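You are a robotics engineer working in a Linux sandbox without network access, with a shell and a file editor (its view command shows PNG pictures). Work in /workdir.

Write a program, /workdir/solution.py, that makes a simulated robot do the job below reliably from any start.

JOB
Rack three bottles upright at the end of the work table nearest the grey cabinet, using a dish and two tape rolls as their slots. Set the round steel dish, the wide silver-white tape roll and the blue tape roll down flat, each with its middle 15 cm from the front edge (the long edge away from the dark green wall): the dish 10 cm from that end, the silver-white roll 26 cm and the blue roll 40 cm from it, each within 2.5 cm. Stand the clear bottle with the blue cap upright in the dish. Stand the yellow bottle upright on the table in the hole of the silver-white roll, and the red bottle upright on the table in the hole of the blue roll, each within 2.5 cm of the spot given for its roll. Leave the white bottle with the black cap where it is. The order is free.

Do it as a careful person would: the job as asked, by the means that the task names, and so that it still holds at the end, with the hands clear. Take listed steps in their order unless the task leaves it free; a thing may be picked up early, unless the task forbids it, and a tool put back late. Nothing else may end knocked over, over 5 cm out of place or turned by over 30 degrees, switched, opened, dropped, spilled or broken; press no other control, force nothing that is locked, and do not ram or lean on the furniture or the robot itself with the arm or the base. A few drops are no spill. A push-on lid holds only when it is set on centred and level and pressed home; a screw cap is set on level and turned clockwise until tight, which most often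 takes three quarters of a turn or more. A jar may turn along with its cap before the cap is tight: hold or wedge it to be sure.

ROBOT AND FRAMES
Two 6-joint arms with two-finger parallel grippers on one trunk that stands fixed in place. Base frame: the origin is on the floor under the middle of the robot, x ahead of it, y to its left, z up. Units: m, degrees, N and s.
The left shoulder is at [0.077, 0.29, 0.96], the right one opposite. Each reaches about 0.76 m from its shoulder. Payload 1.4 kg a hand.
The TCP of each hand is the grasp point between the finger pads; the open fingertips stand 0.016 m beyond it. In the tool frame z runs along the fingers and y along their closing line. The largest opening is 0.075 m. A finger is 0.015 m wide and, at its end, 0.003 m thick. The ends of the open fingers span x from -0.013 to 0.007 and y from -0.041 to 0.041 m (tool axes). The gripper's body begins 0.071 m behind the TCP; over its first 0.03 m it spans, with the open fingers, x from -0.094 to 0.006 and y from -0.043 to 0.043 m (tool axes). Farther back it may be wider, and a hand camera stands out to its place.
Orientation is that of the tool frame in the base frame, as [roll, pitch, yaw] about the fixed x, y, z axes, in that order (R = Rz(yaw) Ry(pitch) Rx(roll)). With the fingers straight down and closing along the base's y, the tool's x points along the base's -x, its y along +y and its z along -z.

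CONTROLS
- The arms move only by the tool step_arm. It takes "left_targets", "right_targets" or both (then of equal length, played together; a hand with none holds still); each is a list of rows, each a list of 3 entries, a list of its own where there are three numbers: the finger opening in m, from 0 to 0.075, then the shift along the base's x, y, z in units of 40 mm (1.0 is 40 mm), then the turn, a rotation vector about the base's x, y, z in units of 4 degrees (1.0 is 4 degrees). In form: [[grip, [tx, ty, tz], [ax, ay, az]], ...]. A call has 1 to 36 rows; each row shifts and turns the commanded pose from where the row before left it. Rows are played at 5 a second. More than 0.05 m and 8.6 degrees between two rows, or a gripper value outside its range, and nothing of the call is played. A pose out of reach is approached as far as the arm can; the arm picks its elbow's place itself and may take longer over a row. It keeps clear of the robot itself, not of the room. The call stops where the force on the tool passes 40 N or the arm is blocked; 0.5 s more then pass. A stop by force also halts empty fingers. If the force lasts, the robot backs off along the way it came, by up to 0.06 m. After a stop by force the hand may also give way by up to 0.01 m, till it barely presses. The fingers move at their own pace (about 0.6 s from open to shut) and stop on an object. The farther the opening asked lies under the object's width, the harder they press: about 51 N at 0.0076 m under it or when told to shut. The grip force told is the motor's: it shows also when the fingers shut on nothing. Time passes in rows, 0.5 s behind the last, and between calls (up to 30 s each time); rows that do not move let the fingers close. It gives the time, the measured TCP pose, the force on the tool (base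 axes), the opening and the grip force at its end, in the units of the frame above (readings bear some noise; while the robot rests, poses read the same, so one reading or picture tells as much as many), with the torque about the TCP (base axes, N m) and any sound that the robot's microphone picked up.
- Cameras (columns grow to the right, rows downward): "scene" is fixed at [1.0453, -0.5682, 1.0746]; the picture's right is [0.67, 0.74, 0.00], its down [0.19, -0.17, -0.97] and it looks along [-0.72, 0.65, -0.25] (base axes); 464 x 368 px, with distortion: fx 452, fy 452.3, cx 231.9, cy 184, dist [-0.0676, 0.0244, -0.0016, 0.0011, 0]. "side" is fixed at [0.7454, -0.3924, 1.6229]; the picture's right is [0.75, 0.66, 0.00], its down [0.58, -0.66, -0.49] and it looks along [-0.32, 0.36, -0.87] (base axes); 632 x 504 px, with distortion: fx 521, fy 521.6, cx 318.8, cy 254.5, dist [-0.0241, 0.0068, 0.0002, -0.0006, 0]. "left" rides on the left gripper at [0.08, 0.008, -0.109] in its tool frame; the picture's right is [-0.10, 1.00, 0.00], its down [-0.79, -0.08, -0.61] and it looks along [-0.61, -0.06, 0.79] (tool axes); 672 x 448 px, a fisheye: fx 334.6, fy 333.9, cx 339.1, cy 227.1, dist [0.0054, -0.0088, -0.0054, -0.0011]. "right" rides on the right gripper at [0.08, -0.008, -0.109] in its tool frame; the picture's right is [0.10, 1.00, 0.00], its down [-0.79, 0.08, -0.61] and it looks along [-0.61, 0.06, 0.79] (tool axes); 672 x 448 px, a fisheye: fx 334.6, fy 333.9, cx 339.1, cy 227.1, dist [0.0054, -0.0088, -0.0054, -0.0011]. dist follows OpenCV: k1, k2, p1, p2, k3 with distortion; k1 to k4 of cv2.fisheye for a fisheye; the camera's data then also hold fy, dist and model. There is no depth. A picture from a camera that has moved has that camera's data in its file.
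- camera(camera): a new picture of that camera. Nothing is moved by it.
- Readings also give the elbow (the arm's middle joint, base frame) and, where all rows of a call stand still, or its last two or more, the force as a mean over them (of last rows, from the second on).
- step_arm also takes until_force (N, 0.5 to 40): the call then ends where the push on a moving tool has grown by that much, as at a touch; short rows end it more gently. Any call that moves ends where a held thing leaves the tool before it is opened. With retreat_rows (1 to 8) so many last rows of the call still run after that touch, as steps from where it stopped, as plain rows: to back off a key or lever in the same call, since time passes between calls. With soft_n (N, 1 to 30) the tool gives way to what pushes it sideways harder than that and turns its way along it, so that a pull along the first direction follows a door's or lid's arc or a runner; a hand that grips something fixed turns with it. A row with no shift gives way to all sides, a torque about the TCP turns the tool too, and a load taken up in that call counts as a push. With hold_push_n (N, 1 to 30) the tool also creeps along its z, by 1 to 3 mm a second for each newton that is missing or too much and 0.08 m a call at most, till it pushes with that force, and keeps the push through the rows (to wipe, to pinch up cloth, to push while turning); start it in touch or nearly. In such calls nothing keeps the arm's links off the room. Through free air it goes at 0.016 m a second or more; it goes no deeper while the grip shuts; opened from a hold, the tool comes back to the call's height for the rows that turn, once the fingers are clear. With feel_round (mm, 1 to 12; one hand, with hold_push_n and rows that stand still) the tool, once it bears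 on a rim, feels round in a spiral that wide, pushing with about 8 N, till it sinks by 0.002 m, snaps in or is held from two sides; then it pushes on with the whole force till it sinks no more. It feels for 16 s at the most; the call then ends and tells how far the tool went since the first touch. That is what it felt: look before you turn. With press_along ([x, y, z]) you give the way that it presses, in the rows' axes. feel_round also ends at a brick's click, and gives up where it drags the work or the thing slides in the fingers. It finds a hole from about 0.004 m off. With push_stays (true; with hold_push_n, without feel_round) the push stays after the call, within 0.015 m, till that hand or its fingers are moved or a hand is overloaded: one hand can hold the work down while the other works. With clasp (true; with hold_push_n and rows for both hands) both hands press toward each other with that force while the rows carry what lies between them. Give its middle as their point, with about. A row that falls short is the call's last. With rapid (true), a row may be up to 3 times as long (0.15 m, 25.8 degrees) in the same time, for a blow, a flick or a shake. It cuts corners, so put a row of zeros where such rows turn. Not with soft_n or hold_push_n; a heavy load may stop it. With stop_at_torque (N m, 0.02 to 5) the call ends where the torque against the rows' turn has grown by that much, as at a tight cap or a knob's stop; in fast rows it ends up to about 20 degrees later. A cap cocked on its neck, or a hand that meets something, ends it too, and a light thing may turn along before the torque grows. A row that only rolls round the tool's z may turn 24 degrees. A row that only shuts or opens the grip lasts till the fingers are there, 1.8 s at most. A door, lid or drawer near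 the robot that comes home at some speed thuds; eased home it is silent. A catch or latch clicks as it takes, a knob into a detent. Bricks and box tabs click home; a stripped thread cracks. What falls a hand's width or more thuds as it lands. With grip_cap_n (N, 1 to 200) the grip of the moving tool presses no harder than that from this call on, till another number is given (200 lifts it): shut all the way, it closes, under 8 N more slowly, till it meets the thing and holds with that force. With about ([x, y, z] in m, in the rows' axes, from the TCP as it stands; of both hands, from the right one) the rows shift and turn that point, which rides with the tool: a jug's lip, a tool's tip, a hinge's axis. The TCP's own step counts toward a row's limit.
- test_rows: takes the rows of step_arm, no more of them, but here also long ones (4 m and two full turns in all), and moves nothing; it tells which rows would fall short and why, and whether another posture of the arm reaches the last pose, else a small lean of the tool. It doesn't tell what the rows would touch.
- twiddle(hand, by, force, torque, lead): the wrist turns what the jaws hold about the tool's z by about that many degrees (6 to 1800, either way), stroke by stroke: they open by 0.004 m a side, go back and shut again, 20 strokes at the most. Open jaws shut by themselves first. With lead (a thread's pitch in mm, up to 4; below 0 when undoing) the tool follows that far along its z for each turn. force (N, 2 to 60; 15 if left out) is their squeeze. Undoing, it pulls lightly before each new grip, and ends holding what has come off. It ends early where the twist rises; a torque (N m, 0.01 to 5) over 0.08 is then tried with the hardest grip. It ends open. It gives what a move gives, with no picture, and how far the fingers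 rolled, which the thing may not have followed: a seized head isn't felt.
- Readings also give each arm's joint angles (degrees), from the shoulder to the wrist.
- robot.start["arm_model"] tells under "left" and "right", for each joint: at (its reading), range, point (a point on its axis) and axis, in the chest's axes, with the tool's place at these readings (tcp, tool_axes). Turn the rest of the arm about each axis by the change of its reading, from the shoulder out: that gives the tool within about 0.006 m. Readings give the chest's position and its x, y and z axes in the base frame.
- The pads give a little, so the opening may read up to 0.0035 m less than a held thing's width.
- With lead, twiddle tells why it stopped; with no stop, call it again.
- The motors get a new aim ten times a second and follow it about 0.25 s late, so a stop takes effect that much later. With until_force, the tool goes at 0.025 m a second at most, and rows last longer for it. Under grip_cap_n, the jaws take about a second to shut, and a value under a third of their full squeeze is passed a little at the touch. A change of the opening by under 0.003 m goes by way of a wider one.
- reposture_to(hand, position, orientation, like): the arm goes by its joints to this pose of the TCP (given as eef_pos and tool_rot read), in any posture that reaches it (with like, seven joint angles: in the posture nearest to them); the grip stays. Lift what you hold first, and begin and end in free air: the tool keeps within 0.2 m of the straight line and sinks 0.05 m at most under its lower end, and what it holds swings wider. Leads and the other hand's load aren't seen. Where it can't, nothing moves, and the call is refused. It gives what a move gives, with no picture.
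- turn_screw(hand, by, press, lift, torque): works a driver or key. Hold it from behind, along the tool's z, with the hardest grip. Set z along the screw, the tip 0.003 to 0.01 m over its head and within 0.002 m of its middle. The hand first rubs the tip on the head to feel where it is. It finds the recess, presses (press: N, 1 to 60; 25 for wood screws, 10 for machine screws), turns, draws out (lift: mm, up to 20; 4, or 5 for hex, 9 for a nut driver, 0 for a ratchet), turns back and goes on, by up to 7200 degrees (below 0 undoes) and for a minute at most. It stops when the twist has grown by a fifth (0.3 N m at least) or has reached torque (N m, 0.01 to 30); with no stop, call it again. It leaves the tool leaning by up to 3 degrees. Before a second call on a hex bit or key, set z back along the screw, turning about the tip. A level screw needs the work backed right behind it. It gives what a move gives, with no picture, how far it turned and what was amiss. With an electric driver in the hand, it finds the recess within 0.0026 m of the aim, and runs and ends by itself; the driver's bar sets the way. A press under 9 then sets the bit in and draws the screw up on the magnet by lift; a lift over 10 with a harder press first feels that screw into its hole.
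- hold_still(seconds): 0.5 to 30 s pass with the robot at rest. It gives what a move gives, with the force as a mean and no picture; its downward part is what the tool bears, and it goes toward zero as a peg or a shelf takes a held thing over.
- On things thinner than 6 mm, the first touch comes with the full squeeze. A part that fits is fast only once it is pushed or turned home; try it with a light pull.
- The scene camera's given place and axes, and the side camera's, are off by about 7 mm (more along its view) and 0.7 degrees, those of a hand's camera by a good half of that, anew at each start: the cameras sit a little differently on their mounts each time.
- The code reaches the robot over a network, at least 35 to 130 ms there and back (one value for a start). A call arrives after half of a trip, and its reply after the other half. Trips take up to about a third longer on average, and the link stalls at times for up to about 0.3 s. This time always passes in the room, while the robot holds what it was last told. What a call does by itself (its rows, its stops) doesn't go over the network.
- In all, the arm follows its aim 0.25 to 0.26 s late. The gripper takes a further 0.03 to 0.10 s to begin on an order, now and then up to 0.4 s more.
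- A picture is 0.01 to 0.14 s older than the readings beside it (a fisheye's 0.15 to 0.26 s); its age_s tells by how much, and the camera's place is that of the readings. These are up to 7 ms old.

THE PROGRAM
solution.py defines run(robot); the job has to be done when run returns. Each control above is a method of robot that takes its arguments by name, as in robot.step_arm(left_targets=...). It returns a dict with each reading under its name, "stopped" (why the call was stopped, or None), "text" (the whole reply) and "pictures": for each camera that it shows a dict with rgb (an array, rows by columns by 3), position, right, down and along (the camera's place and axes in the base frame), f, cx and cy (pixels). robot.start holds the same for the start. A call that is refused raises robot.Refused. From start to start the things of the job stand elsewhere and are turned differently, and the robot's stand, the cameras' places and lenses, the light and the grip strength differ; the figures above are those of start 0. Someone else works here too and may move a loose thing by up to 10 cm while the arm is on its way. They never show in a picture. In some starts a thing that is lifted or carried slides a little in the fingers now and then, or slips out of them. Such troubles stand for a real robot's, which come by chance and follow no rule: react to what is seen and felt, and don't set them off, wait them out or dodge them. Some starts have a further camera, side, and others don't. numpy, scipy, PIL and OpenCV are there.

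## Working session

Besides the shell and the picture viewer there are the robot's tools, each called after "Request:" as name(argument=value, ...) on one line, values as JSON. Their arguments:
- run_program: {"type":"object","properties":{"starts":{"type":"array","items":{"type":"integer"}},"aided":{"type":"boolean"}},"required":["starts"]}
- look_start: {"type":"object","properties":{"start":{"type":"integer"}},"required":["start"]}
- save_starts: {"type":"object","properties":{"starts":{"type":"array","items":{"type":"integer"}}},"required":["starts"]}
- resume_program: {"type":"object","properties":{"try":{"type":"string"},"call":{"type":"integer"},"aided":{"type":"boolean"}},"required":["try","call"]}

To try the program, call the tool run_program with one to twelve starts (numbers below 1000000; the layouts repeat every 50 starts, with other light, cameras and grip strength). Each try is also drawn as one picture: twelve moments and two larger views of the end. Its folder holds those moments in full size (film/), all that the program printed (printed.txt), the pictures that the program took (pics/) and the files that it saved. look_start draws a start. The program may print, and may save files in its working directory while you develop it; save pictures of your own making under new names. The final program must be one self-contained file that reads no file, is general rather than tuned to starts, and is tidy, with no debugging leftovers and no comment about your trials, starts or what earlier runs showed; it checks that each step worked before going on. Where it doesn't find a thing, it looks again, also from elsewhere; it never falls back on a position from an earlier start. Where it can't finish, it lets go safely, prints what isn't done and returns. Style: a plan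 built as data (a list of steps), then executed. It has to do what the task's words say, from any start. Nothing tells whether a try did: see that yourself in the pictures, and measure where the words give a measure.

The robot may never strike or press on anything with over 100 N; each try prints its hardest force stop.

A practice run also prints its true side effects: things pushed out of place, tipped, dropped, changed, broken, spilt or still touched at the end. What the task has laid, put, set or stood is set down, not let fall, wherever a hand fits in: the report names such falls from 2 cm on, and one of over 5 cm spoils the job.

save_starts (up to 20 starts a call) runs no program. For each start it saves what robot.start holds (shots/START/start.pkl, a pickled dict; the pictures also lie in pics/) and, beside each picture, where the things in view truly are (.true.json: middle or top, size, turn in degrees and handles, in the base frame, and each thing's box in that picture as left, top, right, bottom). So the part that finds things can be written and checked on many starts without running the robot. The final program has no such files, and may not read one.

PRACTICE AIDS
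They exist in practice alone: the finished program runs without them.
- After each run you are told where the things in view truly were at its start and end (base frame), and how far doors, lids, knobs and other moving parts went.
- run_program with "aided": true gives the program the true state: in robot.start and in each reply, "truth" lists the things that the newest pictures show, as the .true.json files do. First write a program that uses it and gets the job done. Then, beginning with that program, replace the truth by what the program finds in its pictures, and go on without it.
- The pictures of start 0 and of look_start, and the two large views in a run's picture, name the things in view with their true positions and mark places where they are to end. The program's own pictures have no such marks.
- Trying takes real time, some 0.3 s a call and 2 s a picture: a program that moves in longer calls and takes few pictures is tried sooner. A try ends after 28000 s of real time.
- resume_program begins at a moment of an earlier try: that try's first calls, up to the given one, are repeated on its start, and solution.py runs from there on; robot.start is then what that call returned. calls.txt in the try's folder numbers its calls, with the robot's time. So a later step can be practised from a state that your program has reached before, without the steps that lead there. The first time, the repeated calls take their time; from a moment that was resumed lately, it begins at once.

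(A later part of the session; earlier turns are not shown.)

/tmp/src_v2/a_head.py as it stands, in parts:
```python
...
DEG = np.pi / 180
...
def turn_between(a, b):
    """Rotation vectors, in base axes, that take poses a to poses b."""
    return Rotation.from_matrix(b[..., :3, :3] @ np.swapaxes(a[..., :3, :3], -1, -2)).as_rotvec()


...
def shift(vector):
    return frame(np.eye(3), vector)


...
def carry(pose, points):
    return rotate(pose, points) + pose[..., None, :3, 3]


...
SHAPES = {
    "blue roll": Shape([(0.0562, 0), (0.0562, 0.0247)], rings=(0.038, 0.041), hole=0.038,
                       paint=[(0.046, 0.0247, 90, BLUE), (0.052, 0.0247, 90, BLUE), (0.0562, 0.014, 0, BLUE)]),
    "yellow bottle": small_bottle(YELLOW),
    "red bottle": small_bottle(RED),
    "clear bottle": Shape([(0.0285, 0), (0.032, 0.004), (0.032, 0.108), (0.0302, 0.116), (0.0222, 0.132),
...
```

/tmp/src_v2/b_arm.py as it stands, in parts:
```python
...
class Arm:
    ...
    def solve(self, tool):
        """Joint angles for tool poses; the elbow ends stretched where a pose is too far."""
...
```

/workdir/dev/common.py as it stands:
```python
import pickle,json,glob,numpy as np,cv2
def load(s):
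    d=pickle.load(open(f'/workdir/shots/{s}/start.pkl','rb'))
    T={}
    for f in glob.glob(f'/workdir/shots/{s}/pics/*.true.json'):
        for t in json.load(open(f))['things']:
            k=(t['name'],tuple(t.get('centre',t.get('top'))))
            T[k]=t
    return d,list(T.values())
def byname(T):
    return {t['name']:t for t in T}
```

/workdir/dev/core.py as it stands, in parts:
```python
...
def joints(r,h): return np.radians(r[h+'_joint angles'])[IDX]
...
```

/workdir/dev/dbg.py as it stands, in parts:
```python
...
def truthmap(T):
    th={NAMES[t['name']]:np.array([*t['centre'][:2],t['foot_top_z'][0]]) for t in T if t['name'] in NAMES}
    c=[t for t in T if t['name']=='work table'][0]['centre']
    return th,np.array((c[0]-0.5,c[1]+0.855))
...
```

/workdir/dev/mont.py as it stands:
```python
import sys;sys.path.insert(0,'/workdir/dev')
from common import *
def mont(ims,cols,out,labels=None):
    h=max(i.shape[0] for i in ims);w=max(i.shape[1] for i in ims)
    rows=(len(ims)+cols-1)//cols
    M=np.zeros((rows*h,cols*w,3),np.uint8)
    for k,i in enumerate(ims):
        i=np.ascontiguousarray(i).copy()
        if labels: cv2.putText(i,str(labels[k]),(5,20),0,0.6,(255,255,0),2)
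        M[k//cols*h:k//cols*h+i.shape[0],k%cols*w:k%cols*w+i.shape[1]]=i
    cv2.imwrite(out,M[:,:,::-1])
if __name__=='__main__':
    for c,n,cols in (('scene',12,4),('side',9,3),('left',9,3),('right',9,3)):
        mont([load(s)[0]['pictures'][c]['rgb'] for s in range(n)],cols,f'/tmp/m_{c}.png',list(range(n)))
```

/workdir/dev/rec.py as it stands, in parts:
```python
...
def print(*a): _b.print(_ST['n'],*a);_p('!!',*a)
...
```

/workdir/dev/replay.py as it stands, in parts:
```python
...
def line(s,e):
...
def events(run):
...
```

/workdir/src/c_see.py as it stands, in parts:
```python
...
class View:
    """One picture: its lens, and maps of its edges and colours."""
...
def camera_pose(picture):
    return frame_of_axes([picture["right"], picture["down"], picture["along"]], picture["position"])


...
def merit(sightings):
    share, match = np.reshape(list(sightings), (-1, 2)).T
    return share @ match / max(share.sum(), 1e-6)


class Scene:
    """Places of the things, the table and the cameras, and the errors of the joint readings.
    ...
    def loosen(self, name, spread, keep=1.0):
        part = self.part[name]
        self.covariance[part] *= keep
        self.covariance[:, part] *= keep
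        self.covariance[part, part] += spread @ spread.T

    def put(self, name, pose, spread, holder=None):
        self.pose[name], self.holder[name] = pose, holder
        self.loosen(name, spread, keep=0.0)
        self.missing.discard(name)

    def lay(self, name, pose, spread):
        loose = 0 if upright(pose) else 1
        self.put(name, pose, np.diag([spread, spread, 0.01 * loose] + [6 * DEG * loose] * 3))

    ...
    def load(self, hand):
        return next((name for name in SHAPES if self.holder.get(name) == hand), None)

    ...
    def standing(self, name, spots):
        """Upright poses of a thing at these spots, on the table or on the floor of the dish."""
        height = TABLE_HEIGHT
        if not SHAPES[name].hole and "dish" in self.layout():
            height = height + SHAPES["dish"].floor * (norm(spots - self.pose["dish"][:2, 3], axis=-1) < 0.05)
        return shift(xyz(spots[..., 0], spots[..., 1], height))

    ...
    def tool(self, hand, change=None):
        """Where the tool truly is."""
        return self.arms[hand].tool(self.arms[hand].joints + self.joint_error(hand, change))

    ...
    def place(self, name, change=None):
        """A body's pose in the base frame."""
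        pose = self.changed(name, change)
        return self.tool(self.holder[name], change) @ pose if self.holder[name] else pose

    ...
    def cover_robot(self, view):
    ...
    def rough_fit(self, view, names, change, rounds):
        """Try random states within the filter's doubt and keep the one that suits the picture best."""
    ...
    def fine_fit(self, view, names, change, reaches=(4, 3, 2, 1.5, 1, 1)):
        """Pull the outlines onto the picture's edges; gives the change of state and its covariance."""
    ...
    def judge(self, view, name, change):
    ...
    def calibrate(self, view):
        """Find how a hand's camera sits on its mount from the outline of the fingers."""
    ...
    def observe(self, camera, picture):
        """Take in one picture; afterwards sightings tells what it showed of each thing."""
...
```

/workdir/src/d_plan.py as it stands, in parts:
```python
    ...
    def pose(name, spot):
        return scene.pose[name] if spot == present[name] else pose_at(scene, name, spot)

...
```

View /tmp/m.png

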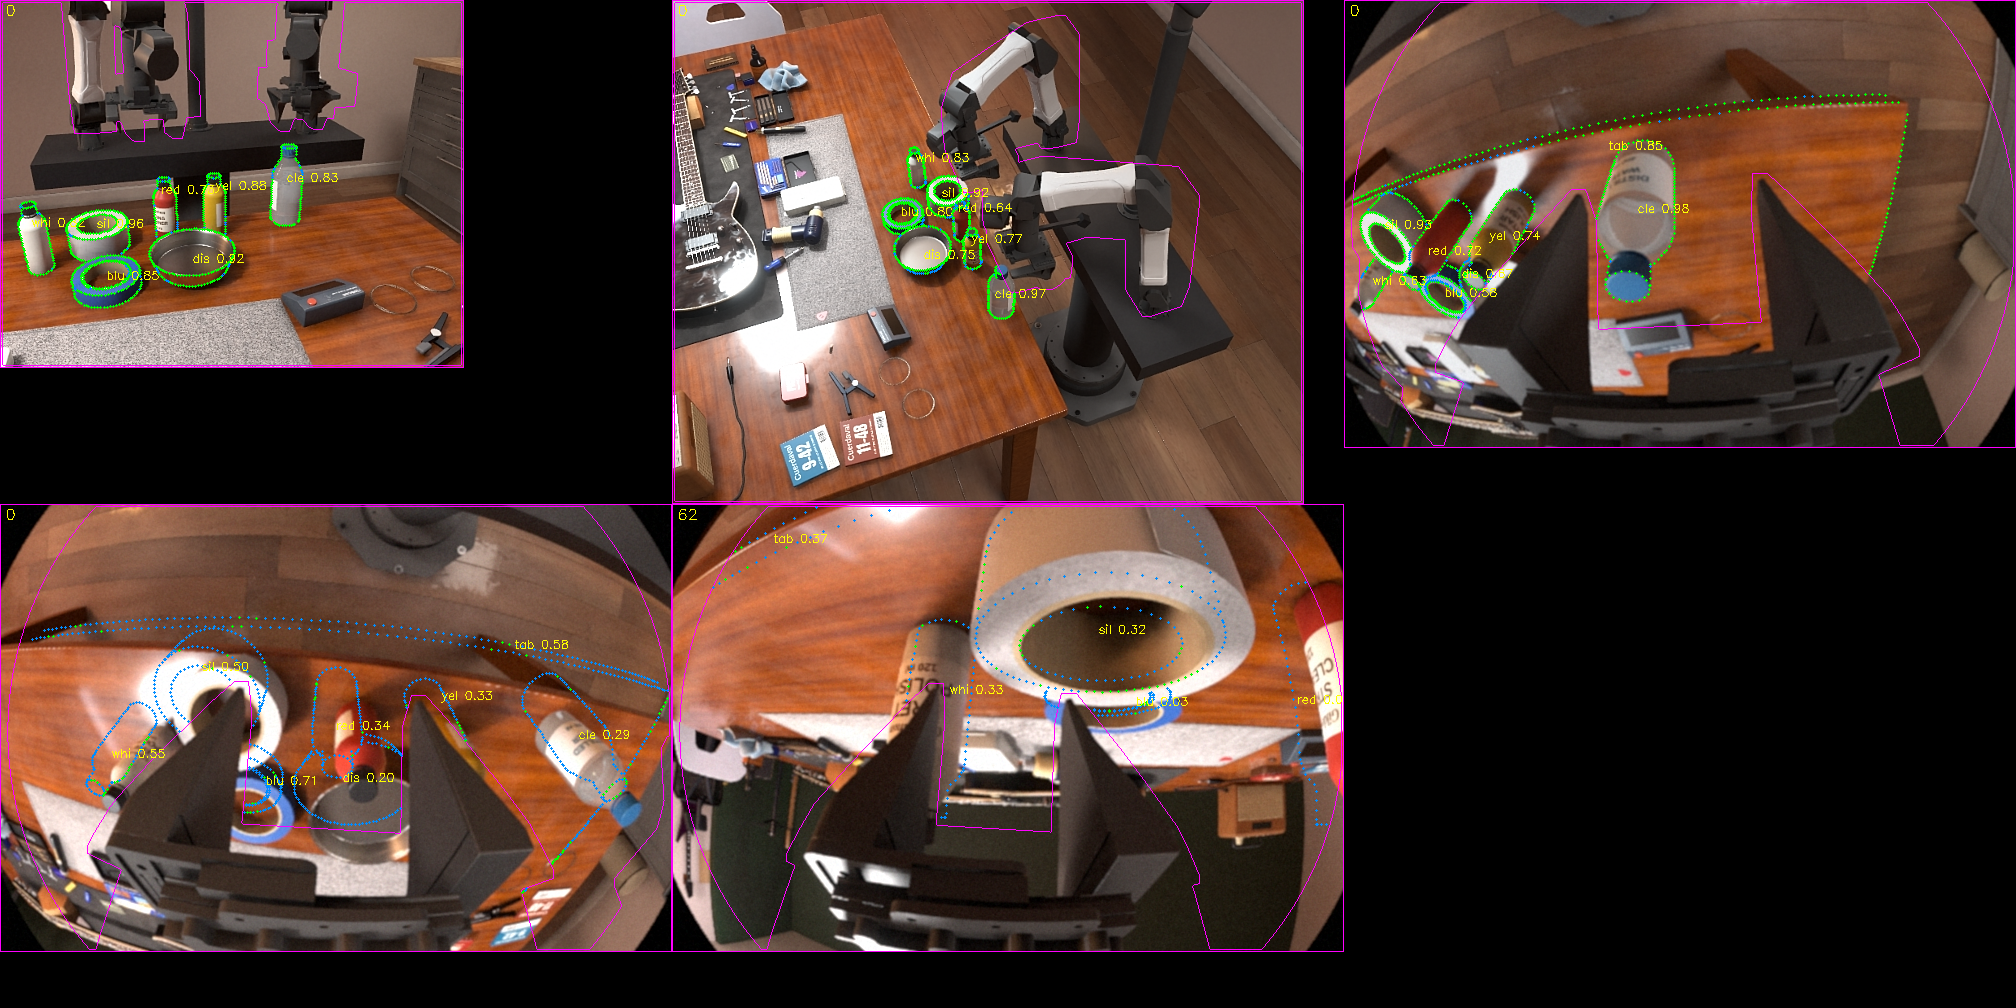

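```bash
cd /workdir && export OMP_NUM_THREADS=1 OPENBLAS_NUM_THREADS=1; cat > /tmp/t3.py <<'EOF'
import sys;sys.path.insert(0,'/workdir/dev')
from replay import *
import replay
Scene.OFFSET=np.array([1.5,1.5,1.5,5,4,4])*DEG
ob=Scene.best_fit
def bf(self,view,names,change,rounds):
    best,top=change,-1
    for k in range(12):
        fit=self.fine_fit(view,names,self.rough_fit(view,names,change,((1.0,16),(0.6,16))+rounds[-3:]) if k else change)[0]
        v=merit(self.judge(view,n,fit) for n in names)
        if v>top: best,top=fit,v
        if top>0.72 or not names: break
    return best
Scene.best_fit=bf
for sc,e in events('010_start28'):
    if 8<e['n']<59 or e['n']>8 and e['camera']!='right':
        if e['n']==60-3: pass
        continue
    if e['n']==60:
        for n in('dish','clear bottle'):
            T=e['truth'];tc=T['table']['centre'];p=carry(sc.pose['table'],np.array([np.array(T[n]['centre'])-[tc[0]-0.5,tc[1]+0.855,0.76]]))[0];sc.lay(n,sc.standing(n,p[:2]),0.003)
    sc.observe(e['camera'],e['pic'])
    if e['camera']=='right':
        print(e['n'],line(sc,e)[:170]);print('     off',sc.error['right','offset']/DEG,'play',sc.error['right','play']/DEG,'cam',(sc.pose['right']-sc.mount['right'])[:3,3]*1e3,turn_between(sc.mount['right'],sc.pose['right'])/DEG,sc.calibrated)
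    if e['n']>120: break
L=pickle.load(open('/workdir/runs/010_start28/log.pkl','rb'))
for e in L:
    if e['kind']=='move' and 190<e['n']<220: print(e['n'],e['q']/DEG,e['want']/DEG)
EOF
python3 /tmp/t3.py; awk '$1>=212' runs/010_start28/trace.txt | grep -v -E '^!!|STEP|err|LOOK' | cut -c1-150
```

```text
0 blu 0.4/0.91 e=0,0,0 | yel 0.2/0.94 e=-1,1,0 | red 0.9/0.50 e=-1,0,0 | cle 1.0/0.68 e=-3,1,0 | whi 0.5/0.62 e=-1,0,0 | sil 0.8/0.78 e=-2,1,0 | dis 0.3/0.82 e=-1,0,0 | tab
     off [-3.5  3.4 -1.6  5.9 -1.1 -4.8] play [-0.1  0.1 -0.1  0.1 -0.  -0.1] cam [0.1 3.1 1.2] [-0.3  0.1  0.1] {'left', 'right'}
60 blu 0.5/0.77 e=-1,1,0 | yel 1.0/0.88 e=-1,3,0 | red 0.9/0.80 e=-2,0,0 | whi 0.6/0.60 e=-1,0,0 | sil 1.0/0.96 e=-2,0,0 | dis 0.2/0.27 e=3,1,0 | tab 0.69
     off [-2.6  3.5 -1.5  6.2 -2.2 -3.6] play [ 0.1  0.2  0.  -0.  -0.9 -0. ] cam [0.1 3.  1.3] [-0.3  0.1  0.1] {'left', 'right'}
62 blu 0.4/0.01 e=-1,1,0 | red 0.4/0.68 e=-2,0,0 | whi MISSING | sil 0.9/0.37 e=-2,0,0 | tab 0.79
     off [-2.6  3.5 -1.5  6.2 -2.2 -3.6] play [ 0.   0.1  0.  -0.  -0.6 -0. ] cam [0.1 3.  1.3] [-0.3  0.1  0.1] {'left', 'right'}
71 blu 0.8/0.92 e=-1,0,0 | yel 0.8/0.74 e=-1,1,0 | red 0.6/0.79 e=-1,0,0 | cle 0.8/0.80 e=0,2,0 | whi 0.9/0.89 e=-3,0,0 | sil 1.0/0.97 e=-1,0,0 | dis 0.7/0.71 e=2,2,0 | tab 
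     off [-2.6  3.8 -1.5  6.4 -2.3 -3.4] play [ 0.1  0.3  0.2  0.1 -0.5  0.1] cam [0.  2.9 1.4] [-0.3  0.1  0.1] {'left', 'right'}
73 blu 0.7/0.52 e=21,-9,0 | yel 0.8/0.46 e=-1,1,0 | red 0.6/0.40 e=-1,0,0 | cle 0.6/0.55 e=0,2,0 | whi MISSING | sil 0.9/0.21 e=-1,0,0 | dis 0.5/0.64 e=2,2,0 | tab 0.49
     off [-2.6  3.8 -1.5  6.4 -2.3 -3.4] play [ 0.   0.2  0.1  0.1 -0.3  0.1] cam [0.  2.9 1.4] [-0.3  0.1  0.1] {'left', 'right'}
82 blu 0.9/0.92 e=-1,0,0 | yel 0.2/1.00 e=-1,1,0 | red 0.8/0.75 e=-1,-1,0 | whi 0.9/0.86 e=-4,0,0 | sil 1.0/0.96 e=-1,0,0 | tab 0.58
     off [-2.5  4.  -1.6  6.5 -2.3 -3.2] play [ 0.1  0.3  0.2  0.1 -0.4  0.1] cam [0.1 2.8 1.4] [-0.4  0.1  0. ] {'left', 'right'}
84 blu 0.6/0.67 e=-1,0,0 | yel 0.3/0.55 e=-1,1,0 | red 0.5/0.63 e=-5,1,0 | cle 0.2/0.20 e=0,2,0 | whi 0.4/0.06 e=-4,0,0 | sil 0.9/0.32 e=-1,0,0 | dis 0.4/0.48 e=2,2,0 | tab 
     off [-2.5  4.  -1.6  6.5 -2.3 -3.2] play [ 0.   0.2  0.1  0.  -0.3  0.1] cam [0.1 2.8 1.4] [-0.4  0.1  0. ] {'left', 'right'}
93 blu 0.8/0.93 e=-1,1,0 | yel 0.8/0.86 e=-1,0,0 | red 0.9/0.76 e=-2,-1,0 | whi 0.9/0.79 e=-3,0,0 | sil 1.0/0.97 e=-1,0,0 | tab 0.75
     off [-2.4  4.1 -1.5  6.4 -2.4 -3.1] play [ 0.1  0.3  0.1 -0.3 -0.4 -0. ] cam [0.1 2.8 1.4] [-0.4  0.1  0. ] {'left', 'right'}
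95 blu 0.6/0.72 e=-1,1,0 | red 0.2/0.06 e=-2,-1,0 | whi MISSING | sil 0.9/0.29 e=-1,0,0 | tab 0.49
     off [-2.4  4.1 -1.5  6.4 -2.4 -3.1] play [ 0.   0.2  0.1 -0.2 -0.2 -0. ] cam [0.1 2.8 1.4] [-0.4  0.1  0. ] {'left', 'right'}
104 blu 1.0/0.92 e=-1,0,0 | yel 0.7/0.73 e=-2,0,0 | red 0.9/0.76 e=-2,-2,0 | whi 0.9/0.84 e=-4,0,0 | sil 1.0/0.96 e=-2,0,0 | dis 0.2/0.31 e=2,2,0 | tab 0.47
     off [-2.3  4.2 -1.6  6.7 -2.4 -3. ] play [ 0.1  0.2  0.1  0.2 -0.4  0.1] cam [0.1 2.7 1.5] [-0.5  0.   0. ] {'left', 'right'}
106 blu 0.7/0.64 e=-2,-1,0 | yel 0.5/0.03 e=-2,-1,0 | red MISSING | whi 0.2/0.05 e=-4,0,0 | sil 0.9/0.87 e=-10,-5,0 | tab 0.45
     off [-2.2  4.4 -1.8  6.9 -2.4 -2.8] play [ 0.1  0.4  0.2 -0.1 -0.2  0.1] cam [0.2 2.6 2.2] [-0.5 -0.1  0. ] {'left', 'right'}
108 blu 0.4/0.86 e=-3,-1,0 | yel 0.2/0.22 e=-2,0,0 | red MISSING | sil 0.8/0.91 e=-10,-3,0 | dis 0.1/0.13 e=2,2,0 | tab 0.44
     off [-2.1  4.2 -1.8  7.1 -2.3 -2.6] play [ 0.1  0.2 -0.1  0.2 -0.   0.2] cam [0.1 2.5 2.4] [-0.6 -0.1  0. ] {'left', 'right'}
117 blu 1.0/0.95 e=-7,-1,0 | yel 0.2/0.87 e=-2,1,0 | red 0.9/0.86 e=-6,-2,0 | whi 0.9/0.87 e=-7,-2,0 | sil 1.0/0.91 e=-7,-2,0 | tab 0.17
     off [-2.   4.3 -1.9  7.4 -2.2 -2.5] play [ 0.1  0.1 -0.1  0.6  0.1  0. ] cam [0.1 2.4 2.9] [-0.6 -0.2 -0. ] {'left', 'right'}
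119 blu 0.7/0.92 e=-9,-2,0 | whi 0.8/0.72 e=-13,0,0 | sil 0.9/0.99 e=-10,-1,0 | tab 0.34
     off [-2.1  4.2 -1.8  7.4 -2.3 -2.5] play [-0.1  0.5  0.1 -0.6 -0.1  0.3] cam [-0.   2.7  3.6] [-0.5 -0.2  0. ] {'left', 'right'}
128 blu 1.0/0.88 e=-9,-2,0 | yel 0.8/0.53 e=-2,1,0 | red 0.9/0.70 e=-2,8,-1 | whi 0.6/0.75 e=-11,-1,0 | sil 1.0/0.95 e=-8,0,0 | dis 0.6/0.66 e=2,3,0 | tab 0.39
     off [-2.1  4.1 -1.9  7.7 -2.4 -2.5] play [-0.   0.2 -0.   0.7 -0.3  0.5] cam [0.  2.8 4. ] [-0.5 -0.3  0.1] {'left', 'right'}
191 [  2.2   7.2 132.8  31.6 102.1  78.1] [  2.1   6.9 132.4  31.  101.9  78.1]
194 [ 31.8  65.2  31.   62.1 101.   62.8] [ 32.3  66.2  30.1  72.9 101.5  63.4]
197 [ 32.4  62.8  37.1  66.8 101.3  78.2] [ 32.1  62.9  38.3  69.  100.1  78.3]
199 [ 32.1  63.8  36.6  66.4 100.8  78.2] [ 32.2  62.6  37.6  69.3 100.6  78.1]
200 [ 32.4  63.   38.7  68.1 100.4  77.9] [ 32.2  62.6  39.   67.9 100.6  78.1]
201 [ 32.   62.8  42.8  68.7 100.6  78.5] [ 32.2  62.8  42.1  64.7 100.6  78.1]
203 [ 32.3  62.4  42.7  65.6 100.8  78.2] [ 32.3  62.5  43.   64.7 100.6  78.4]
204 [ 32.2  62.5  45.7  62.1 100.5  78.5] [ 32.3  62.9  44.9  62.4 100.6  78.4]
205 [ 32.2  62.5  45.8  61.9 100.5  78.6] [ 32.2  62.7  46.1  61.6 100.5  78.5]
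206 [ 32.2  62.8  46.   61.3 100.5  78.6] [ 32.2  62.6  46.2  61.4 100.5  78.6]
207 [ 32.2  63.1  45.6  61.4 100.5  78.5] [ 32.2  63.   46.4  60.8 100.5  78.6]
208 [ 32.2  62.8  46.3  60.9 100.5  78.6] [ 32.2  63.2  46.   60.8 100.5  78.5]
209 [ 32.1  62.6  46.8  60.  100.5  78.5] [ 32.2  62.9  46.6  60.4 100.4  78.6]
210 [ 32.1  62.3  47.4  59.6 100.4  78.5] [ 32.1  62.8  47.1  59.5 100.5  78.5]
  212 t=601.6 r n= 3 d=[0. 0. 0.] p=[512.9   0.1 812.6] g=30.8/30.7 gf=0 F=[-6.1 -3.4 -0.2] [stops so far: 1, the hardest at 40 N]
  213 t=602.9 r n= 3 d=[0. 0. 0.] p=[513.4   1.1 810.3] g=54.7/54.7 gf=0 F=[2.4 1.5 0.4] [stops so far: 1, the hardest at 40 N]
  215 t=609.5 r n=11 d=[ 0.6  0.2 69. ] p=[550.3  22.  869.2] g=54.7/54.7 gf=0 F=[-21.  -13.8  -8.4] STOP stopped in row 11 (right hand): the force on
  216 t=610.7 r n=20 d=[ -4.7  -4.4 138.8] p=[541.6  18.2 871.5] g=54.7/54.7 gf=0 F=[11.1  6.8  0.5] STOP stopped in row 4 (right hand): the force on 
  217 t=612.0 r n=20 d=[ -4.4  -4.2 135.3] p=[543.   18.7 872.1] g=54.7/54.7 gf=0 F=[7.5 4.4 1.1] STOP stopped in row 4 (right hand): the force on the
  218 t=613.3 r n=20 d=[ -4.5  -4.2 134.9] p=[542.5  17.1 876. ] g=54.7/54.7 gf=0 F=[ 2.1  0.8 -2.8] STOP stopped in row 4 (right hand): the force on 
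  219 t=614.6 r n=20 d=[ -4.4  -4.1 131. ] p=[543.5  18.3 875.5] g=54.7/54.7 gf=0 F=[9.2 5.9 0.9] STOP stopped in row 4 (right hand): the force on the
  220 t=615.8 l n= 3 d=[0. 0. 0.] p=[ 247.3  517.9 1021.1] g=74.7/75.0 gf=0 F=[-0.4 -0.3 -0.6] [stops so far: 6, the hardest at 40 N]
  221 t=617.0 l n= 3 d=[0. 0. 0.] p=[ 247.3  518.  1021.1] g=74.7/75.0 gf=0 F=[-0.3 -0.5 -0.3] [stops so far: 6, the hardest at 40 N]
  222 t=618.1 l n= 3 d=[0. 0. 0.] p=[ 247.3  518.  1021.1] g=74.7/75.0 gf=0 F=[-0.1 -0.6 -0.5] [stops so far: 6, the hardest at 40 N]
  223 t=619.5 r n= 3 d=[0. 0. 0.] p=[541.6  17.  875.3] g=58.7/58.7 gf=0 F=[3.5 2.2 0.2] [stops so far: 6, the hardest at 40 N]
  224 t=620.9 r n= 3 d=[0. 0. 0.] p=[540.1  15.7 874.5] g=64.8/64.7 gf=0 F=[ 0.7  0.5 -0.9] [stops so far: 6, the hardest at 40 N]
  225 t=622.1 r n= 3 d=[0. 0. 0.] p=[541.3  16.3 874.1] g=74.7/74.7 gf=0 F=[5.5 3.4 0.6] [stops so far: 6, the hardest at 40 N]
  226 t=623.4 r n=21 d=[ -4.8  -4.4 162.8] p=[544.9  18.9 866.3] g=74.7/74.7 gf=0 F=[ 3.3  3.6 -3.1] STOP stopped in row 4 (right hand): the force on 
```

```bash
cd /workdir && ls runs/010_start28/film; python3 - <<'EOF'
import sys;sys.path.insert(0,'/workdir/dev')
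from mont import *
import glob
F=sorted(glob.glob('/workdir/runs/010_start28/film/*.png'))
L=pickle.load(open('/workdir/runs/010_start28/log.pkl','rb'))
ims=[cv2.imread(f)[:,:,::-1] for f in F[-3:]]
ims=[cv2.resize(i,(672,int(672*i.shape[0]/i.shape[1]))) for i in ims]
ims+=[cv2.imdecode(e['picture']['rgb'],1) for e in L if e['kind']=='observe' and e['n'] in(192,198,214)]
mont(ims,3,'/tmp/m.png')
S=L[0]['start']
np.set_printoptions(suppress=True,precision=4,linewidth=200)
for h in('left','right'):
    print({k:np.array(v).tolist() for k,v in S['arm_model'][h].items()});print(S[h+'_joint angles'],{k:v for k,v in S['pictures'][h].items()})
EOF
```

```text
00_0s.png
01_42s.png
02_62s.png
03_94s.png
04_136s.png
05_192s.png
06_236s.png
07_317s.png
08_414s.png
09_514s.png
10_550s.png
11_623s.png
{'at': [27.4, 9.0, 0.0, 95.83, 74.94, 90.37, 27.24], 'range': [[-148.0, 173.0], [-88.0, 118.0], [0.0, 0.0], [2.0, 175.0], [-88.0, 88.0], [2.0, 178.0], [-118.0, 118.0]], 'point': [[0.06, 0.3, -0.0409], [0.0777, 0.2908, 0.0], [0.0777, 0.2908, 0.0], [0.1144, 0.2718, 0.2608], [0.3383, 0.1557, 0.256], [0.3737, 0.1374, 0.1822], [0.3388, 0.1557, 0.1467]], 'axis': [[0.0, 0.0, -1.0], [0.4602, 0.8878, 0.0], [0.0, 0.0, 0.0], [0.4602, 0.8878, 0.0], [0.4602, 0.8878, 0.0], [0.8878, -0.4602, 0.0041], [-0.0066, -0.0038, 1.0]], 'slides': [False, False, False, False, False, False, False], 'tcp': [0.2957, 0.1563, 0.0155], 'tool_axes': [[-1.0, 0.0027, -0.0065], [0.0027, 1.0, 0.0038], [0.0066, 0.0038, -1.0]]}
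[27.4, 9.0, 0.0, 95.8, 74.9, 90.4, 27.2] {'position': array([0.2154, 0.1633, 1.0845]), 'right': array([0.1017, 0.9948, 0.0045]), 'down': array([ 0.7824, -0.0827,  0.6172]), 'along': array([ 0.6145, -0.0592, -0.7867]), 'f': 334.6, 'cx': 339.1, 'cy': 227.1, 'fy': 333.9, 'dist': array([ 0.0054, -0.0088, -0.0054, -0.0011]), 'model': 'fisheye', 'age_s': 0.213}
{'at': [26.91, 8.81, 0.0, 96.57, 74.49, 89.37, 26.96], 'range': [[-148.0, 173.0], [-88.0, 118.0], [0.0, 0.0], [2.0, 175.0], [-88.0, 88.0], [2.0, 178.0], [-118.0, 118.0]], 'point': [[0.06, -0.3, -0.0409], [0.0778, -0.2909, 0.0], [0.0778, -0.2909, 0.0], [0.1139, -0.2726, 0.2609], [0.3387, -0.1585, 0.2538], [0.3741, -0.1406, 0.1798], [0.3388, -0.1581, 0.1445]], 'axis': [[0.0, 0.0, 1.0], [-0.4526, 0.8917, 0.0], [0.0, 0.0, 0.0], [-0.4526, 0.8917, 0.0], [-0.4526, 0.8917, 0.0], [-0.8917, -0.4526, -0.0022], [-0.0031, 0.0109, -0.9999]], 'slides': [False, False, False, False, False, False, False], 'tcp': [0.2944, -0.1566, 0.0136], 'tool_axes': [[-1.0, 0.0008, 0.0031], [0.0008, 0.9999, 0.0109], [-0.0031, 0.0109, -0.9999]]}
[26.9, 8.8, 0.0, 96.6, 74.5, 89.4, 27.0] {'position': array([ 0.214 , -0.1647,  1.0825]), 'right': array([-0.0953,  0.9954,  0.0104]), 'down': array([0.7886, 0.0691, 0.6111]), 'along': array([ 0.6075,  0.0665, -0.7915]), 'f': 334.6, 'cx': 339.1, 'cy': 227.1, 'fy': 333.9, 'dist': array([ 0.0054, -0.0088, -0.0054, -0.0011]), 'model': 'fisheye', 'age_s': 0.197}
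```

View /tmp/m.png

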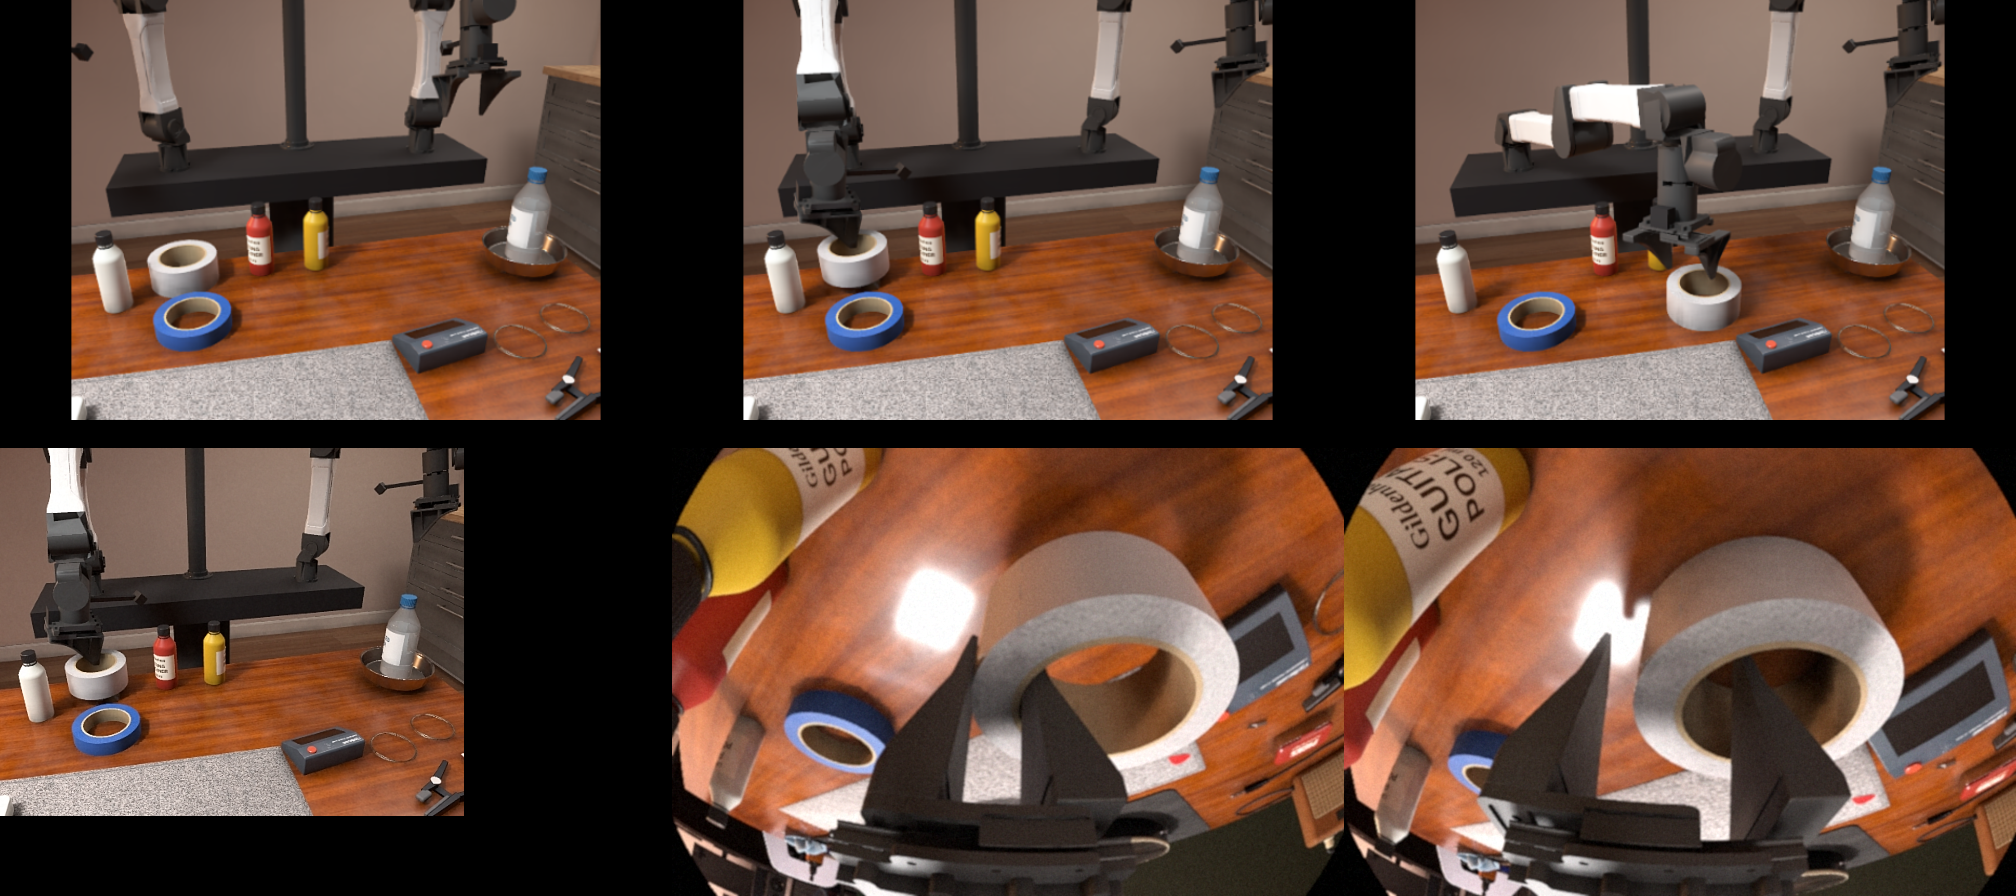

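```bash
cd /workdir && export OMP_NUM_THREADS=1 OPENBLAS_NUM_THREADS=1; cat > dev/free.py <<'EOF'
# free 6-dof camera pose per picture from true object places
import sys;sys.path.insert(0,'/workdir/dev')
from replay import *
run,hand=sys.argv[1:3];out=[];mount=None
for sc,e in events(run):
    if e['camera']!=hand: continue
    T=e['truth'];tc=T['table']['centre'];arm=sc.arms[hand];view=View(hand,e['pic'])
    arm.joints=arm.solve(camera_pose(e['pic'])@inv(sc.mount[hand]))
    if mount is None:
        sc.calibrate(view);mount=sc.pose[hand].copy();Scene.take=Scene.release=Scene.lose=lambda *a:None
    sc.covariance*=0
    for k in sc.error: sc.error[k]*=0
    names=['table']
    for n in SHAPES:
        z=T[n]['foot_top_z'][0];sc.lay(n,sc.standing(n,np.array(T[n]['centre'][:2])),0);sc.missing.add(n)
        if abs(z-sc.pose[n][2,3])<0.003: names.append(n);sc.missing.discard(n)
    sc.put('table',shift([tc[0]-.5,tc[1]+.855,.76]),np.zeros((6,6)))
    sc.put(hand,mount,np.diag([0.012]*3+[3*DEG]*3),hand)
    sc.loosen((hand,'offset'),np.diag(Scene.OFFSET))
    sc.cover_robot(view);best,top=None,-1
    for k in range(10):
        fit=sc.fine_fit(view,names,sc.rough_fit(view,names,np.zeros(sc.size),((1.2,20),(0.8,14),(0.5,8),(0.3,8),(0.2,3),(0.1,3))))[0]
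        v=merit(sc.judge(view,n,fit) for n in names)
        if v>top: best,top=fit,v
        if top>0.72: break
    true=sc.place(hand,best)@inv(mount);read=arm.tool(arm.joints)
    print(e['n'],'%.2f'%top,'q',(arm.joints/DEG).round(),'dq',(arm.solve(true)-arm.joints)/DEG,'dp',(true-read)[:3,3]*1e3,'dr',turn_between(read,true)/DEG,flush=True)
    out.append((e['n'],top,arm.joints.copy(),true,read))
pickle.dump((arm,out),open('/tmp/free_%s_%s.pkl'%(run,hand),'wb'))
EOF
(python3 dev/free.py 010_start28 right > /tmp/a.txt & python3 dev/free.py 010_start28 left > /tmp/b.txt; wait); cat /tmp/a.txt; head -14 /tmp/b.txt
```

```text
0 0.84 q [27.  9. 97. 74. 89. 27.] dq [-4.1  7.7 -7.3  9.3 -1.6 -5.6] dp [  2.7 -19.4   1.3] dr [-2.2  9.5  1.3]
60 0.88 q [-1. -2. 97. 74. 93. 14.] dq [-0.8  8.8 -7.2  8.2 -2.1 -2.3] dp [-0.5  0.7 -5.9] dr [2.1 9.8 1.7]
62 0.88 q [  0.  -6. 147.  -7. 102.  13.] dq [-1.5 10.9 -7.3  6.1 -3.1 -2.9] dp [  4.3  -1.7 -33.8] dr [ 0.6 10.2  2.7]
71 0.86 q [  9.  -5.  97.  71.  87. -19.] dq [-2.5  8.  -5.6  7.7 -2.7 -3.9] dp [ -2.2  -7.2 -11.8] dr [0.5 9.9 1.9]
73 0.83 q [  7.  -7. 147.  -5.  77. -17.] dq [-2.4 10.8 -7.2  6.9 -3.7 -3.7] dp [  2.9  -5.2 -31.9] dr [-0.3  9.6  2.8]
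82 0.88 q [  6.  -5.  97.  73.  84. -36.] dq [-2.4  8.4 -5.9  7.9 -2.8 -3.8] dp [ -1.3  -5.5 -12.4] dr [ 1.1 10.   1.9]
84 0.82 q [  1.  -7. 145.   3.  65. -35.] dq [-1.4 10.8 -7.4  7.3 -3.1 -3.1] dp [  2.1  -0.9 -27.3] dr [0.9 9.3 2.6]
93 0.89 q [ 2. -7. 98. 71. 98. 33.] dq [-1.3  8.3 -5.8  7.2 -2.2 -2.7] dp [ -1.9  -1.3 -12.2] dr [ 1.3 10.1  1.8]
95 0.88 q [  6.  -8. 147.  -1. 113.  30.] dq [-2.2 11.  -6.8  5.  -3.5 -3.7] dp [  4.3  -4.6 -32.8] dr [-0.2 10.5  2.6]
104 0.82 q [  3.  -6.  97.  75.  82. -55.] dq [-1.9  8.7 -6.3  8.2 -2.6 -3.4] dp [ -0.9  -2.4 -11.9] dr [ 1.8 10.1  1.8]
106 0.82 q [ -4.  -4. 141.  15.  57. -56.] dq [-0.6 10.4 -7.8  8.  -2.5 -2.5] dp [  1.4   3.  -20.4] dr [2.2 9.1 2.3]
108 0.87 q [ -3.   5. 145.   1.  57. -56.] dq [-1.1  9.5 -8.9 10.1 -2.7 -2.7] dp [  1.2   0.7 -19.4] dr [2.2 9.1 2. ]
117 0.90 q [  6.  -7.  99.  73. 102.  52.] dq [-1.7  8.4 -5.7  7.  -2.1 -3.2] dp [ -2.1  -3.4 -12.2] dr [ 0.5 10.3  1.8]
119 0.86 q [ 12.  -6. 143.  10. 123.  51.] dq [-3.3 10.  -6.5  4.7 -3.5 -5.1] dp [  3.   -9.9 -27.8] dr [-0.9 10.8  2.3]
128 0.80 q [ -0.  -4.  95.  78.  80. -74.] dq [-1.4  9.  -7.   8.7 -2.5 -3. ] dp [ -0.5   0.1 -11.5] dr [ 2.3 10.1  1.8]
130 0.79 q [ -7.   2. 134.  30.  53. -79.] dq [ 0.   9.7 -8.5  9.3 -2.2 -1.9] dp [  1.3   6.  -12.3] dr [3.1 8.9 1.9]
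139 0.87 q [ 10.  -6.  97.  76. 103.  71.] dq [-2.4  8.3 -5.8  7.  -2.1 -3.9] dp [ -1.9  -6.9 -12.5] dr [-0.  10.5  1.7]
141 0.90 q [ 17.  -2. 137.  24. 129.  74.] dq [-4.   8.8 -6.2  4.4 -2.9 -6.6] dp [  1.9 -14.  -21.7] dr [-1.5 11.   1.9]
150 0.87 q [ 13.  -4.  95.  80. 103.  89.] dq [-3.1  8.1 -5.8  7.  -2.1 -4.6] dp [ -1.8  -9.9 -12.7] dr [-0.3 10.5  1.5]
152 0.86 q [ 20.   6. 129.  39. 131.  97.] dq [-4.3  7.8 -6.8  5.7 -2.  -7.1] dp [  0.8 -16.6 -14.2] dr [-1.7 11.2  1.3]
161 0.86 q [13. -5. 97. 68. 91. -0.] dq [-3.   8.1 -5.8  7.7 -2.8 -4.4] dp [ -1.3 -10.4 -12.7] dr [-0.5 10.1  2. ]
163 0.80 q [ 14.  -8. 149.  -9.  89.  -0.] dq [-3.5 10.8 -6.6  6.  -4.6 -4.3] dp [  4.3  -9.7 -34.8] dr [-1.7  9.7  2.8]
172 0.83 q [ -2.  -1.  92.  82.  80. -91.] dq [-0.9  8.8 -7.2  8.8 -2.3 -2.5] dp [ -0.7   2.5 -11.5] dr [2.6 9.8 1.7]
174 0.85 q [ -10.    9.  125.   46.   53. -102.] dq [ 0.4  9.2 -9.5 10.4 -2.2 -1.6] dp [ 3.3  7.8 -4.4] dr [3.8 8.6 1.4]
183 0.85 q [ 14.  -4.  95.  80. 105.  90.] dq [-3.4  8.  -5.7  6.9 -2.1 -4.9] dp [ -1.7 -11.5 -13.1] dr [-0.6 10.5  1.5]
185 0.95 q [  3.   4. 128.  37. 101.  78.] dq [-1.2  9.4 -8.6  9.1 -1.8 -2.9] dp [ -2.7  -1.4 -12.4] dr [ 1.1 10.4  1.9]
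188 0.95 q [  2.  10. 134.  26. 101.  79.] dq [-1.5  8.9 -9.2 10.  -1.9 -3. ] dp [ -3.1  -2.2 -11. ] dr [ 1.4 10.4  1.6]
193 0.75 q [  2.   7. 133.  32. 102.  78.] dq [-1.5  9.4 -8.4  8.6 -2.2 -2.8] dp [ -3.4  -1.3 -12.8] dr [ 1.7 10.2  1.4]
196 0.87 q [ 32.  68.  38.  63. 101.  63.] dq [-3.   5.1 -8.1 10.6 -2.  -4.8] dp [-12.1 -33.9 -10.5] dr [-3.1  8.   2. ]
198 0.75 q [ 32.  62.  38.  66. 101.  78.] dq [ -3.3  11.7 -20.1  18.1  -2.7  -4.8] dp [-12.8 -35.  -17.3] dr [-3.7 10.   1.8]
202 0.77 q [ 32.  63.  43.  69. 101.  79.] dq [ -3.1  11.7 -20.5  18.2  -2.7  -5.1] dp [-10.9 -30.5  -9.8] dr [-2.9 10.1  2. ]
214 0.89 q [ 32.  62.  49.  58. 100.  79.] dq [ -3.   12.  -20.8  18.7  -1.7  -4.8] dp [ -7.1 -31.8 -15.2] dr [-4.4  9.8  1.9]
0 0.81 q [27.  9. 96. 75. 90. 27.] dq [ 0.1  0.7 -0.8  1.   1.1 -2.2] dp [0.8 4.6 0.4] dr [ 1.4  0.3 -2.3]
5 0.78 q [  6.  -6. 100.  73.  90.   8.] dq [ 0.3  0.4 -0.3  0.9  0.6 -2.2] dp [-2.1  2.5 -0.5] dr [ 1.1  0.9 -2.3]
7 0.83 q [37. 38. 47. 58. 94. 24.] dq [-0.1  0.6 -0.4  1.2  1.  -2.6] dp [ 0.8  6.9 -5.7] dr [ 2.9 -0.2 -1.4]
9 0.81 q [30. 66. 38. 49. 74. 24.] dq [-0.   1.6 -2.6  2.3  1.  -2.5] dp [ 0.4  5.  -5.5] dr [ 2.  -0.4 -1.7]
11 0.77 q [30. 66. 46. 42. 74. 24.] dq [-0.2  1.9 -2.9  2.3  0.8 -2.6] dp [ 1.7  5.8 -7.2] dr [ 2.  -0.3 -1.7]
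19 0.26 q [30. 65. 46. 43. 75. 24.] dq [ 1.5  1.5 -3.4  1.5  3.8 -2.7] dp [ 2.7 -5.4 -1.4] dr [ 3.4 -3.3 -2.2]
21 0.61 q [-18.  13. 128.   9.  82.  36.] dq [ 0.3  1.  -1.7  3.3  0.9 -1. ] dp [-4.3 -0.3 -3. ] dr [ 0.4  2.7 -0.8]
24 0.90 q [-18.  21. 124.   8.  82.  35.] dq [ 0.3  0.8 -1.3  2.2  0.1 -1.7] dp [-2.1 -1.6 -2. ] dr [ 0.3  1.6 -1.8]
31 0.77 q [-19.  23. 126.   1.  82.  35.] dq [ 1.   0.4 -0.6  1.2  1.4 -1.6] dp [-1.8 -2.2 -3. ] dr [ 1.6  1.3 -1.7]
33 0.84 q [-19.  15. 121.  14.  81.  36.] dq [ 1.6  0.3 -0.9  2.1  2.6 -0.8] dp [-2.8 -4.2 -2.8] dr [ 2.1  2.2 -1.1]
35 0.84 q [29.  8. 85. 74. 88.  1.] dq [ 0.   0.6 -0.4  0.8  0.9 -2.3] dp [ 0.9  4.3 -1.5] dr [ 1.6  0.2 -2.1]
37 0.82 q [30. 19. 83. 66. 89.  1.] dq [-0.1  0.8 -0.8  1.1  0.8 -2.4] dp [ 1.2  4.7 -1.1] dr [ 1.6  0.3 -2.1]
39 0.82 q [30. 20. 91. 58. 89.  1.] dq [-0.1  0.9 -1.   1.2  0.8 -2.4] dp [ 1.8  4.8 -1. ] dr [ 1.6  0.3 -2.1]
44 0.77 q [30. 19. 90. 61. 89.  2.] dq [-0.1  1.1 -0.9  1.1  0.8 -2.4] dp [ 1.6  4.7 -2.2] dr [ 1.7  0.5 -2.2]
```

```bash
cd /workdir && export OMP_NUM_THREADS=1 OPENBLAS_NUM_THREADS=1; sed -i 's/    sc.cover_robot(view);best,top=None,-1/    if len(names)<8: continue\n    sc.cover_robot(view);best,top=None,-1/; s/for k in range(10):/for k in range(4):/' dev/free.py
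sed -i 's/    out.append((e\[.n.\],top,arm.joints.copy(),true,read))/    out.append((e["n"],top,arm.joints.copy(),true,read,sum(sc.judge(view,n,best).share for n in names)))/' dev/free.py
time (for r in 010_start28 010_start19 010_start24 010_start25 010_start26 009_start18 009_start20 009_start21 009_start22 008_start2 008_start7 008_start12 008_start14 008_start17; do for h in left right; do echo $r $h; done; done | xargs -P2 -L1 python3 dev/free.py > /dev/null); ls /tmp/free_* | wc -l
```

```text
28
real	5m39.019s
user	10m54.752s
sys	0m4.751s
```

```bash
cd /workdir && export OMP_NUM_THREADS=1 OPENBLAS_NUM_THREADS=1; cat > /tmp/t4.py <<'EOF'
import sys;sys.path.insert(0,'/workdir/dev')
from replay import *
from scipy.optimize import least_squares
for f in sorted(glob.glob('/tmp/free_*.pkl')):
    arm,out=pickle.load(open(f,'rb'));out=[o for o in out if o[1]>0.72 and o[5]>2.2]
    if len(out)<6: continue
    q=np.array([o[2] for o in out]);true=np.array([o[3] for o in out]);read=np.array([o[4] for o in out]);qt=arm.solve(true)
    def res(x,m):
        if m==0: a,b=arm.tool(q+x[:6]*DEG),true
        if m==1: a,b=shift(-x[6:9]*1e-3)@arm.tool(qt-x[:6]*DEG),read
        if m==2: a,b=shift(x[6:9]*1e-3)@arm.tool(q+x[:6]*DEG),true
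        return np.r_[np.c_[(a-b)[:,:3,3]*1e3/1.5,turn_between(b,a)/DEG/0.5].ravel(),x[:3]/1.5,x[3:6]/10,x[6:]/50]
    txt='%-16s n=%2d'%(f[10:-4],len(out))
    for m in range(3):
        r=least_squares(res,np.zeros(9),args=(m,),loss='soft_l1');R=res(r.x,m)[:-9].reshape(-1,6)
        txt+=' | %.1fmm %.2f'%(np.sqrt((R[:,:3]**2).mean())*1.5,np.sqrt((R[:,3:]**2).mean())*.5)
        if m==int(sys.argv[1]): X_=r.x
    print(txt,X_)
EOF
python3 /tmp/t4.py 2
```

```text
008_start12_left n=16 | 1.8mm 0.28 | 1.4mm 0.25 | 1.4mm 0.25 [-0.4  0.4 -0.2  2.2 -0.6 -0.8  6.5  0.1  0.3]
008_start14_left n=19 | 4.2mm 0.34 | 1.0mm 0.19 | 0.9mm 0.18 [ -0.6   0.4  -0.3  -3.9  -1.7  -2.6 -18.6   1.3   2.6]
008_start17_left n=15 | 6.2mm 0.47 | 1.7mm 0.18 | 1.6mm 0.17 [ -0.2   0.7  -0.9  -4.9   0.4  -0.1 -26.4  -0.1   3.4]
008_start17_right n=10 | 2.4mm 0.41 | 1.1mm 0.20 | 1.0mm 0.20 [  0.5   0.6  -0.9  -1.3   2.    4.1 -10.1  -0.3   1.3]
008_start2_left  n=18 | 2.2mm 0.39 | 1.5mm 0.28 | 1.5mm 0.28 [ 0.   0.4 -0.6 -1.1  1.6 -0.4 -8.4 -3.   0. ]
008_start7_left  n=17 | 2.3mm 0.32 | 1.3mm 0.25 | 1.2mm 0.24 [-0.3  0.4 -0.   3.2 -1.6  1.1 11.5  3.6 -0.5]
009_start18_left n=18 | 1.6mm 0.30 | 1.5mm 0.30 | 1.5mm 0.30 [-0.7  0.5 -0.2  0.4 -1.5  1.2 -0.3  1.9  1. ]
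009_start20_left n=24 | 1.5mm 0.22 | 1.3mm 0.23 | 1.3mm 0.23 [-1.4  0.7 -0.6  1.7 -2.7  1.2  2.5  2.  -0.7]
009_start21_left n=16 | 2.1mm 0.24 | 0.8mm 0.13 | 0.8mm 0.13 [ 0.3  0.2  0.2 -2.5  1.8 -3.8 -9.7 -5.3  4.3]
009_start22_left n=24 | 3.6mm 0.60 | 3.0mm 0.48 | 2.9mm 0.48 [-0.4  0.9 -0.9  4.1 -0.1 -1.1 11.5 -0.  -3.3]
010_start19_left n=15 | 3.3mm 0.34 | 1.0mm 0.22 | 1.0mm 0.22 [ -0.6   0.7  -0.   -2.3  -1.3   3.9 -11.    3.1   6.1]
010_start19_right n=10 | 1.7mm 0.31 | 1.2mm 0.31 | 1.2mm 0.31 [-0.4  0.7 -0.   0.6  0.2 -1.9  2.6  2.1  2.5]
010_start24_left n=13 | 1.7mm 0.30 | 1.1mm 0.25 | 1.1mm 0.24 [-0.5  0.5 -0.6  3.1 -0.6  0.6  7.9  1.6 -1.8]
010_start24_right n= 9 | 1.6mm 0.29 | 1.3mm 0.27 | 1.3mm 0.28 [ 0.3  0.1 -0.1  1.3  1.9  1.4  4.4  0.9 -1.1]
010_start25_left n=21 | 1.6mm 0.37 | 1.2mm 0.33 | 1.2mm 0.33 [-0.4  1.  -0.7  0.9 -0.   6.  -1.9  3.9  1.6]
010_start25_right n= 9 | 2.6mm 0.43 | 1.0mm 0.39 | 1.0mm 0.37 [ 0.3  0.4  0.5 -2.8  1.4  2.9 -8.  -1.7  4.3]
010_start26_left n=23 | 2.1mm 0.26 | 0.9mm 0.21 | 0.9mm 0.20 [-0.4 -0.1  0.3  2.5 -0.3  0.7 10.1 -0.2 -0.7]
010_start28_left n=18 | 0.9mm 0.16 | 0.6mm 0.14 | 0.6mm 0.14 [-0.3  0.6 -1.2  1.7  0.6 -2.6  0.3 -2.5 -2.4]
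010_start28_right n=22 | 6.6mm 0.54 | 1.8mm 0.25 | 1.6mm 0.19 [ 0.3  0.1  0.1  9.8 -2.2 -1.3 41.2 -7.3 -9. ]
```

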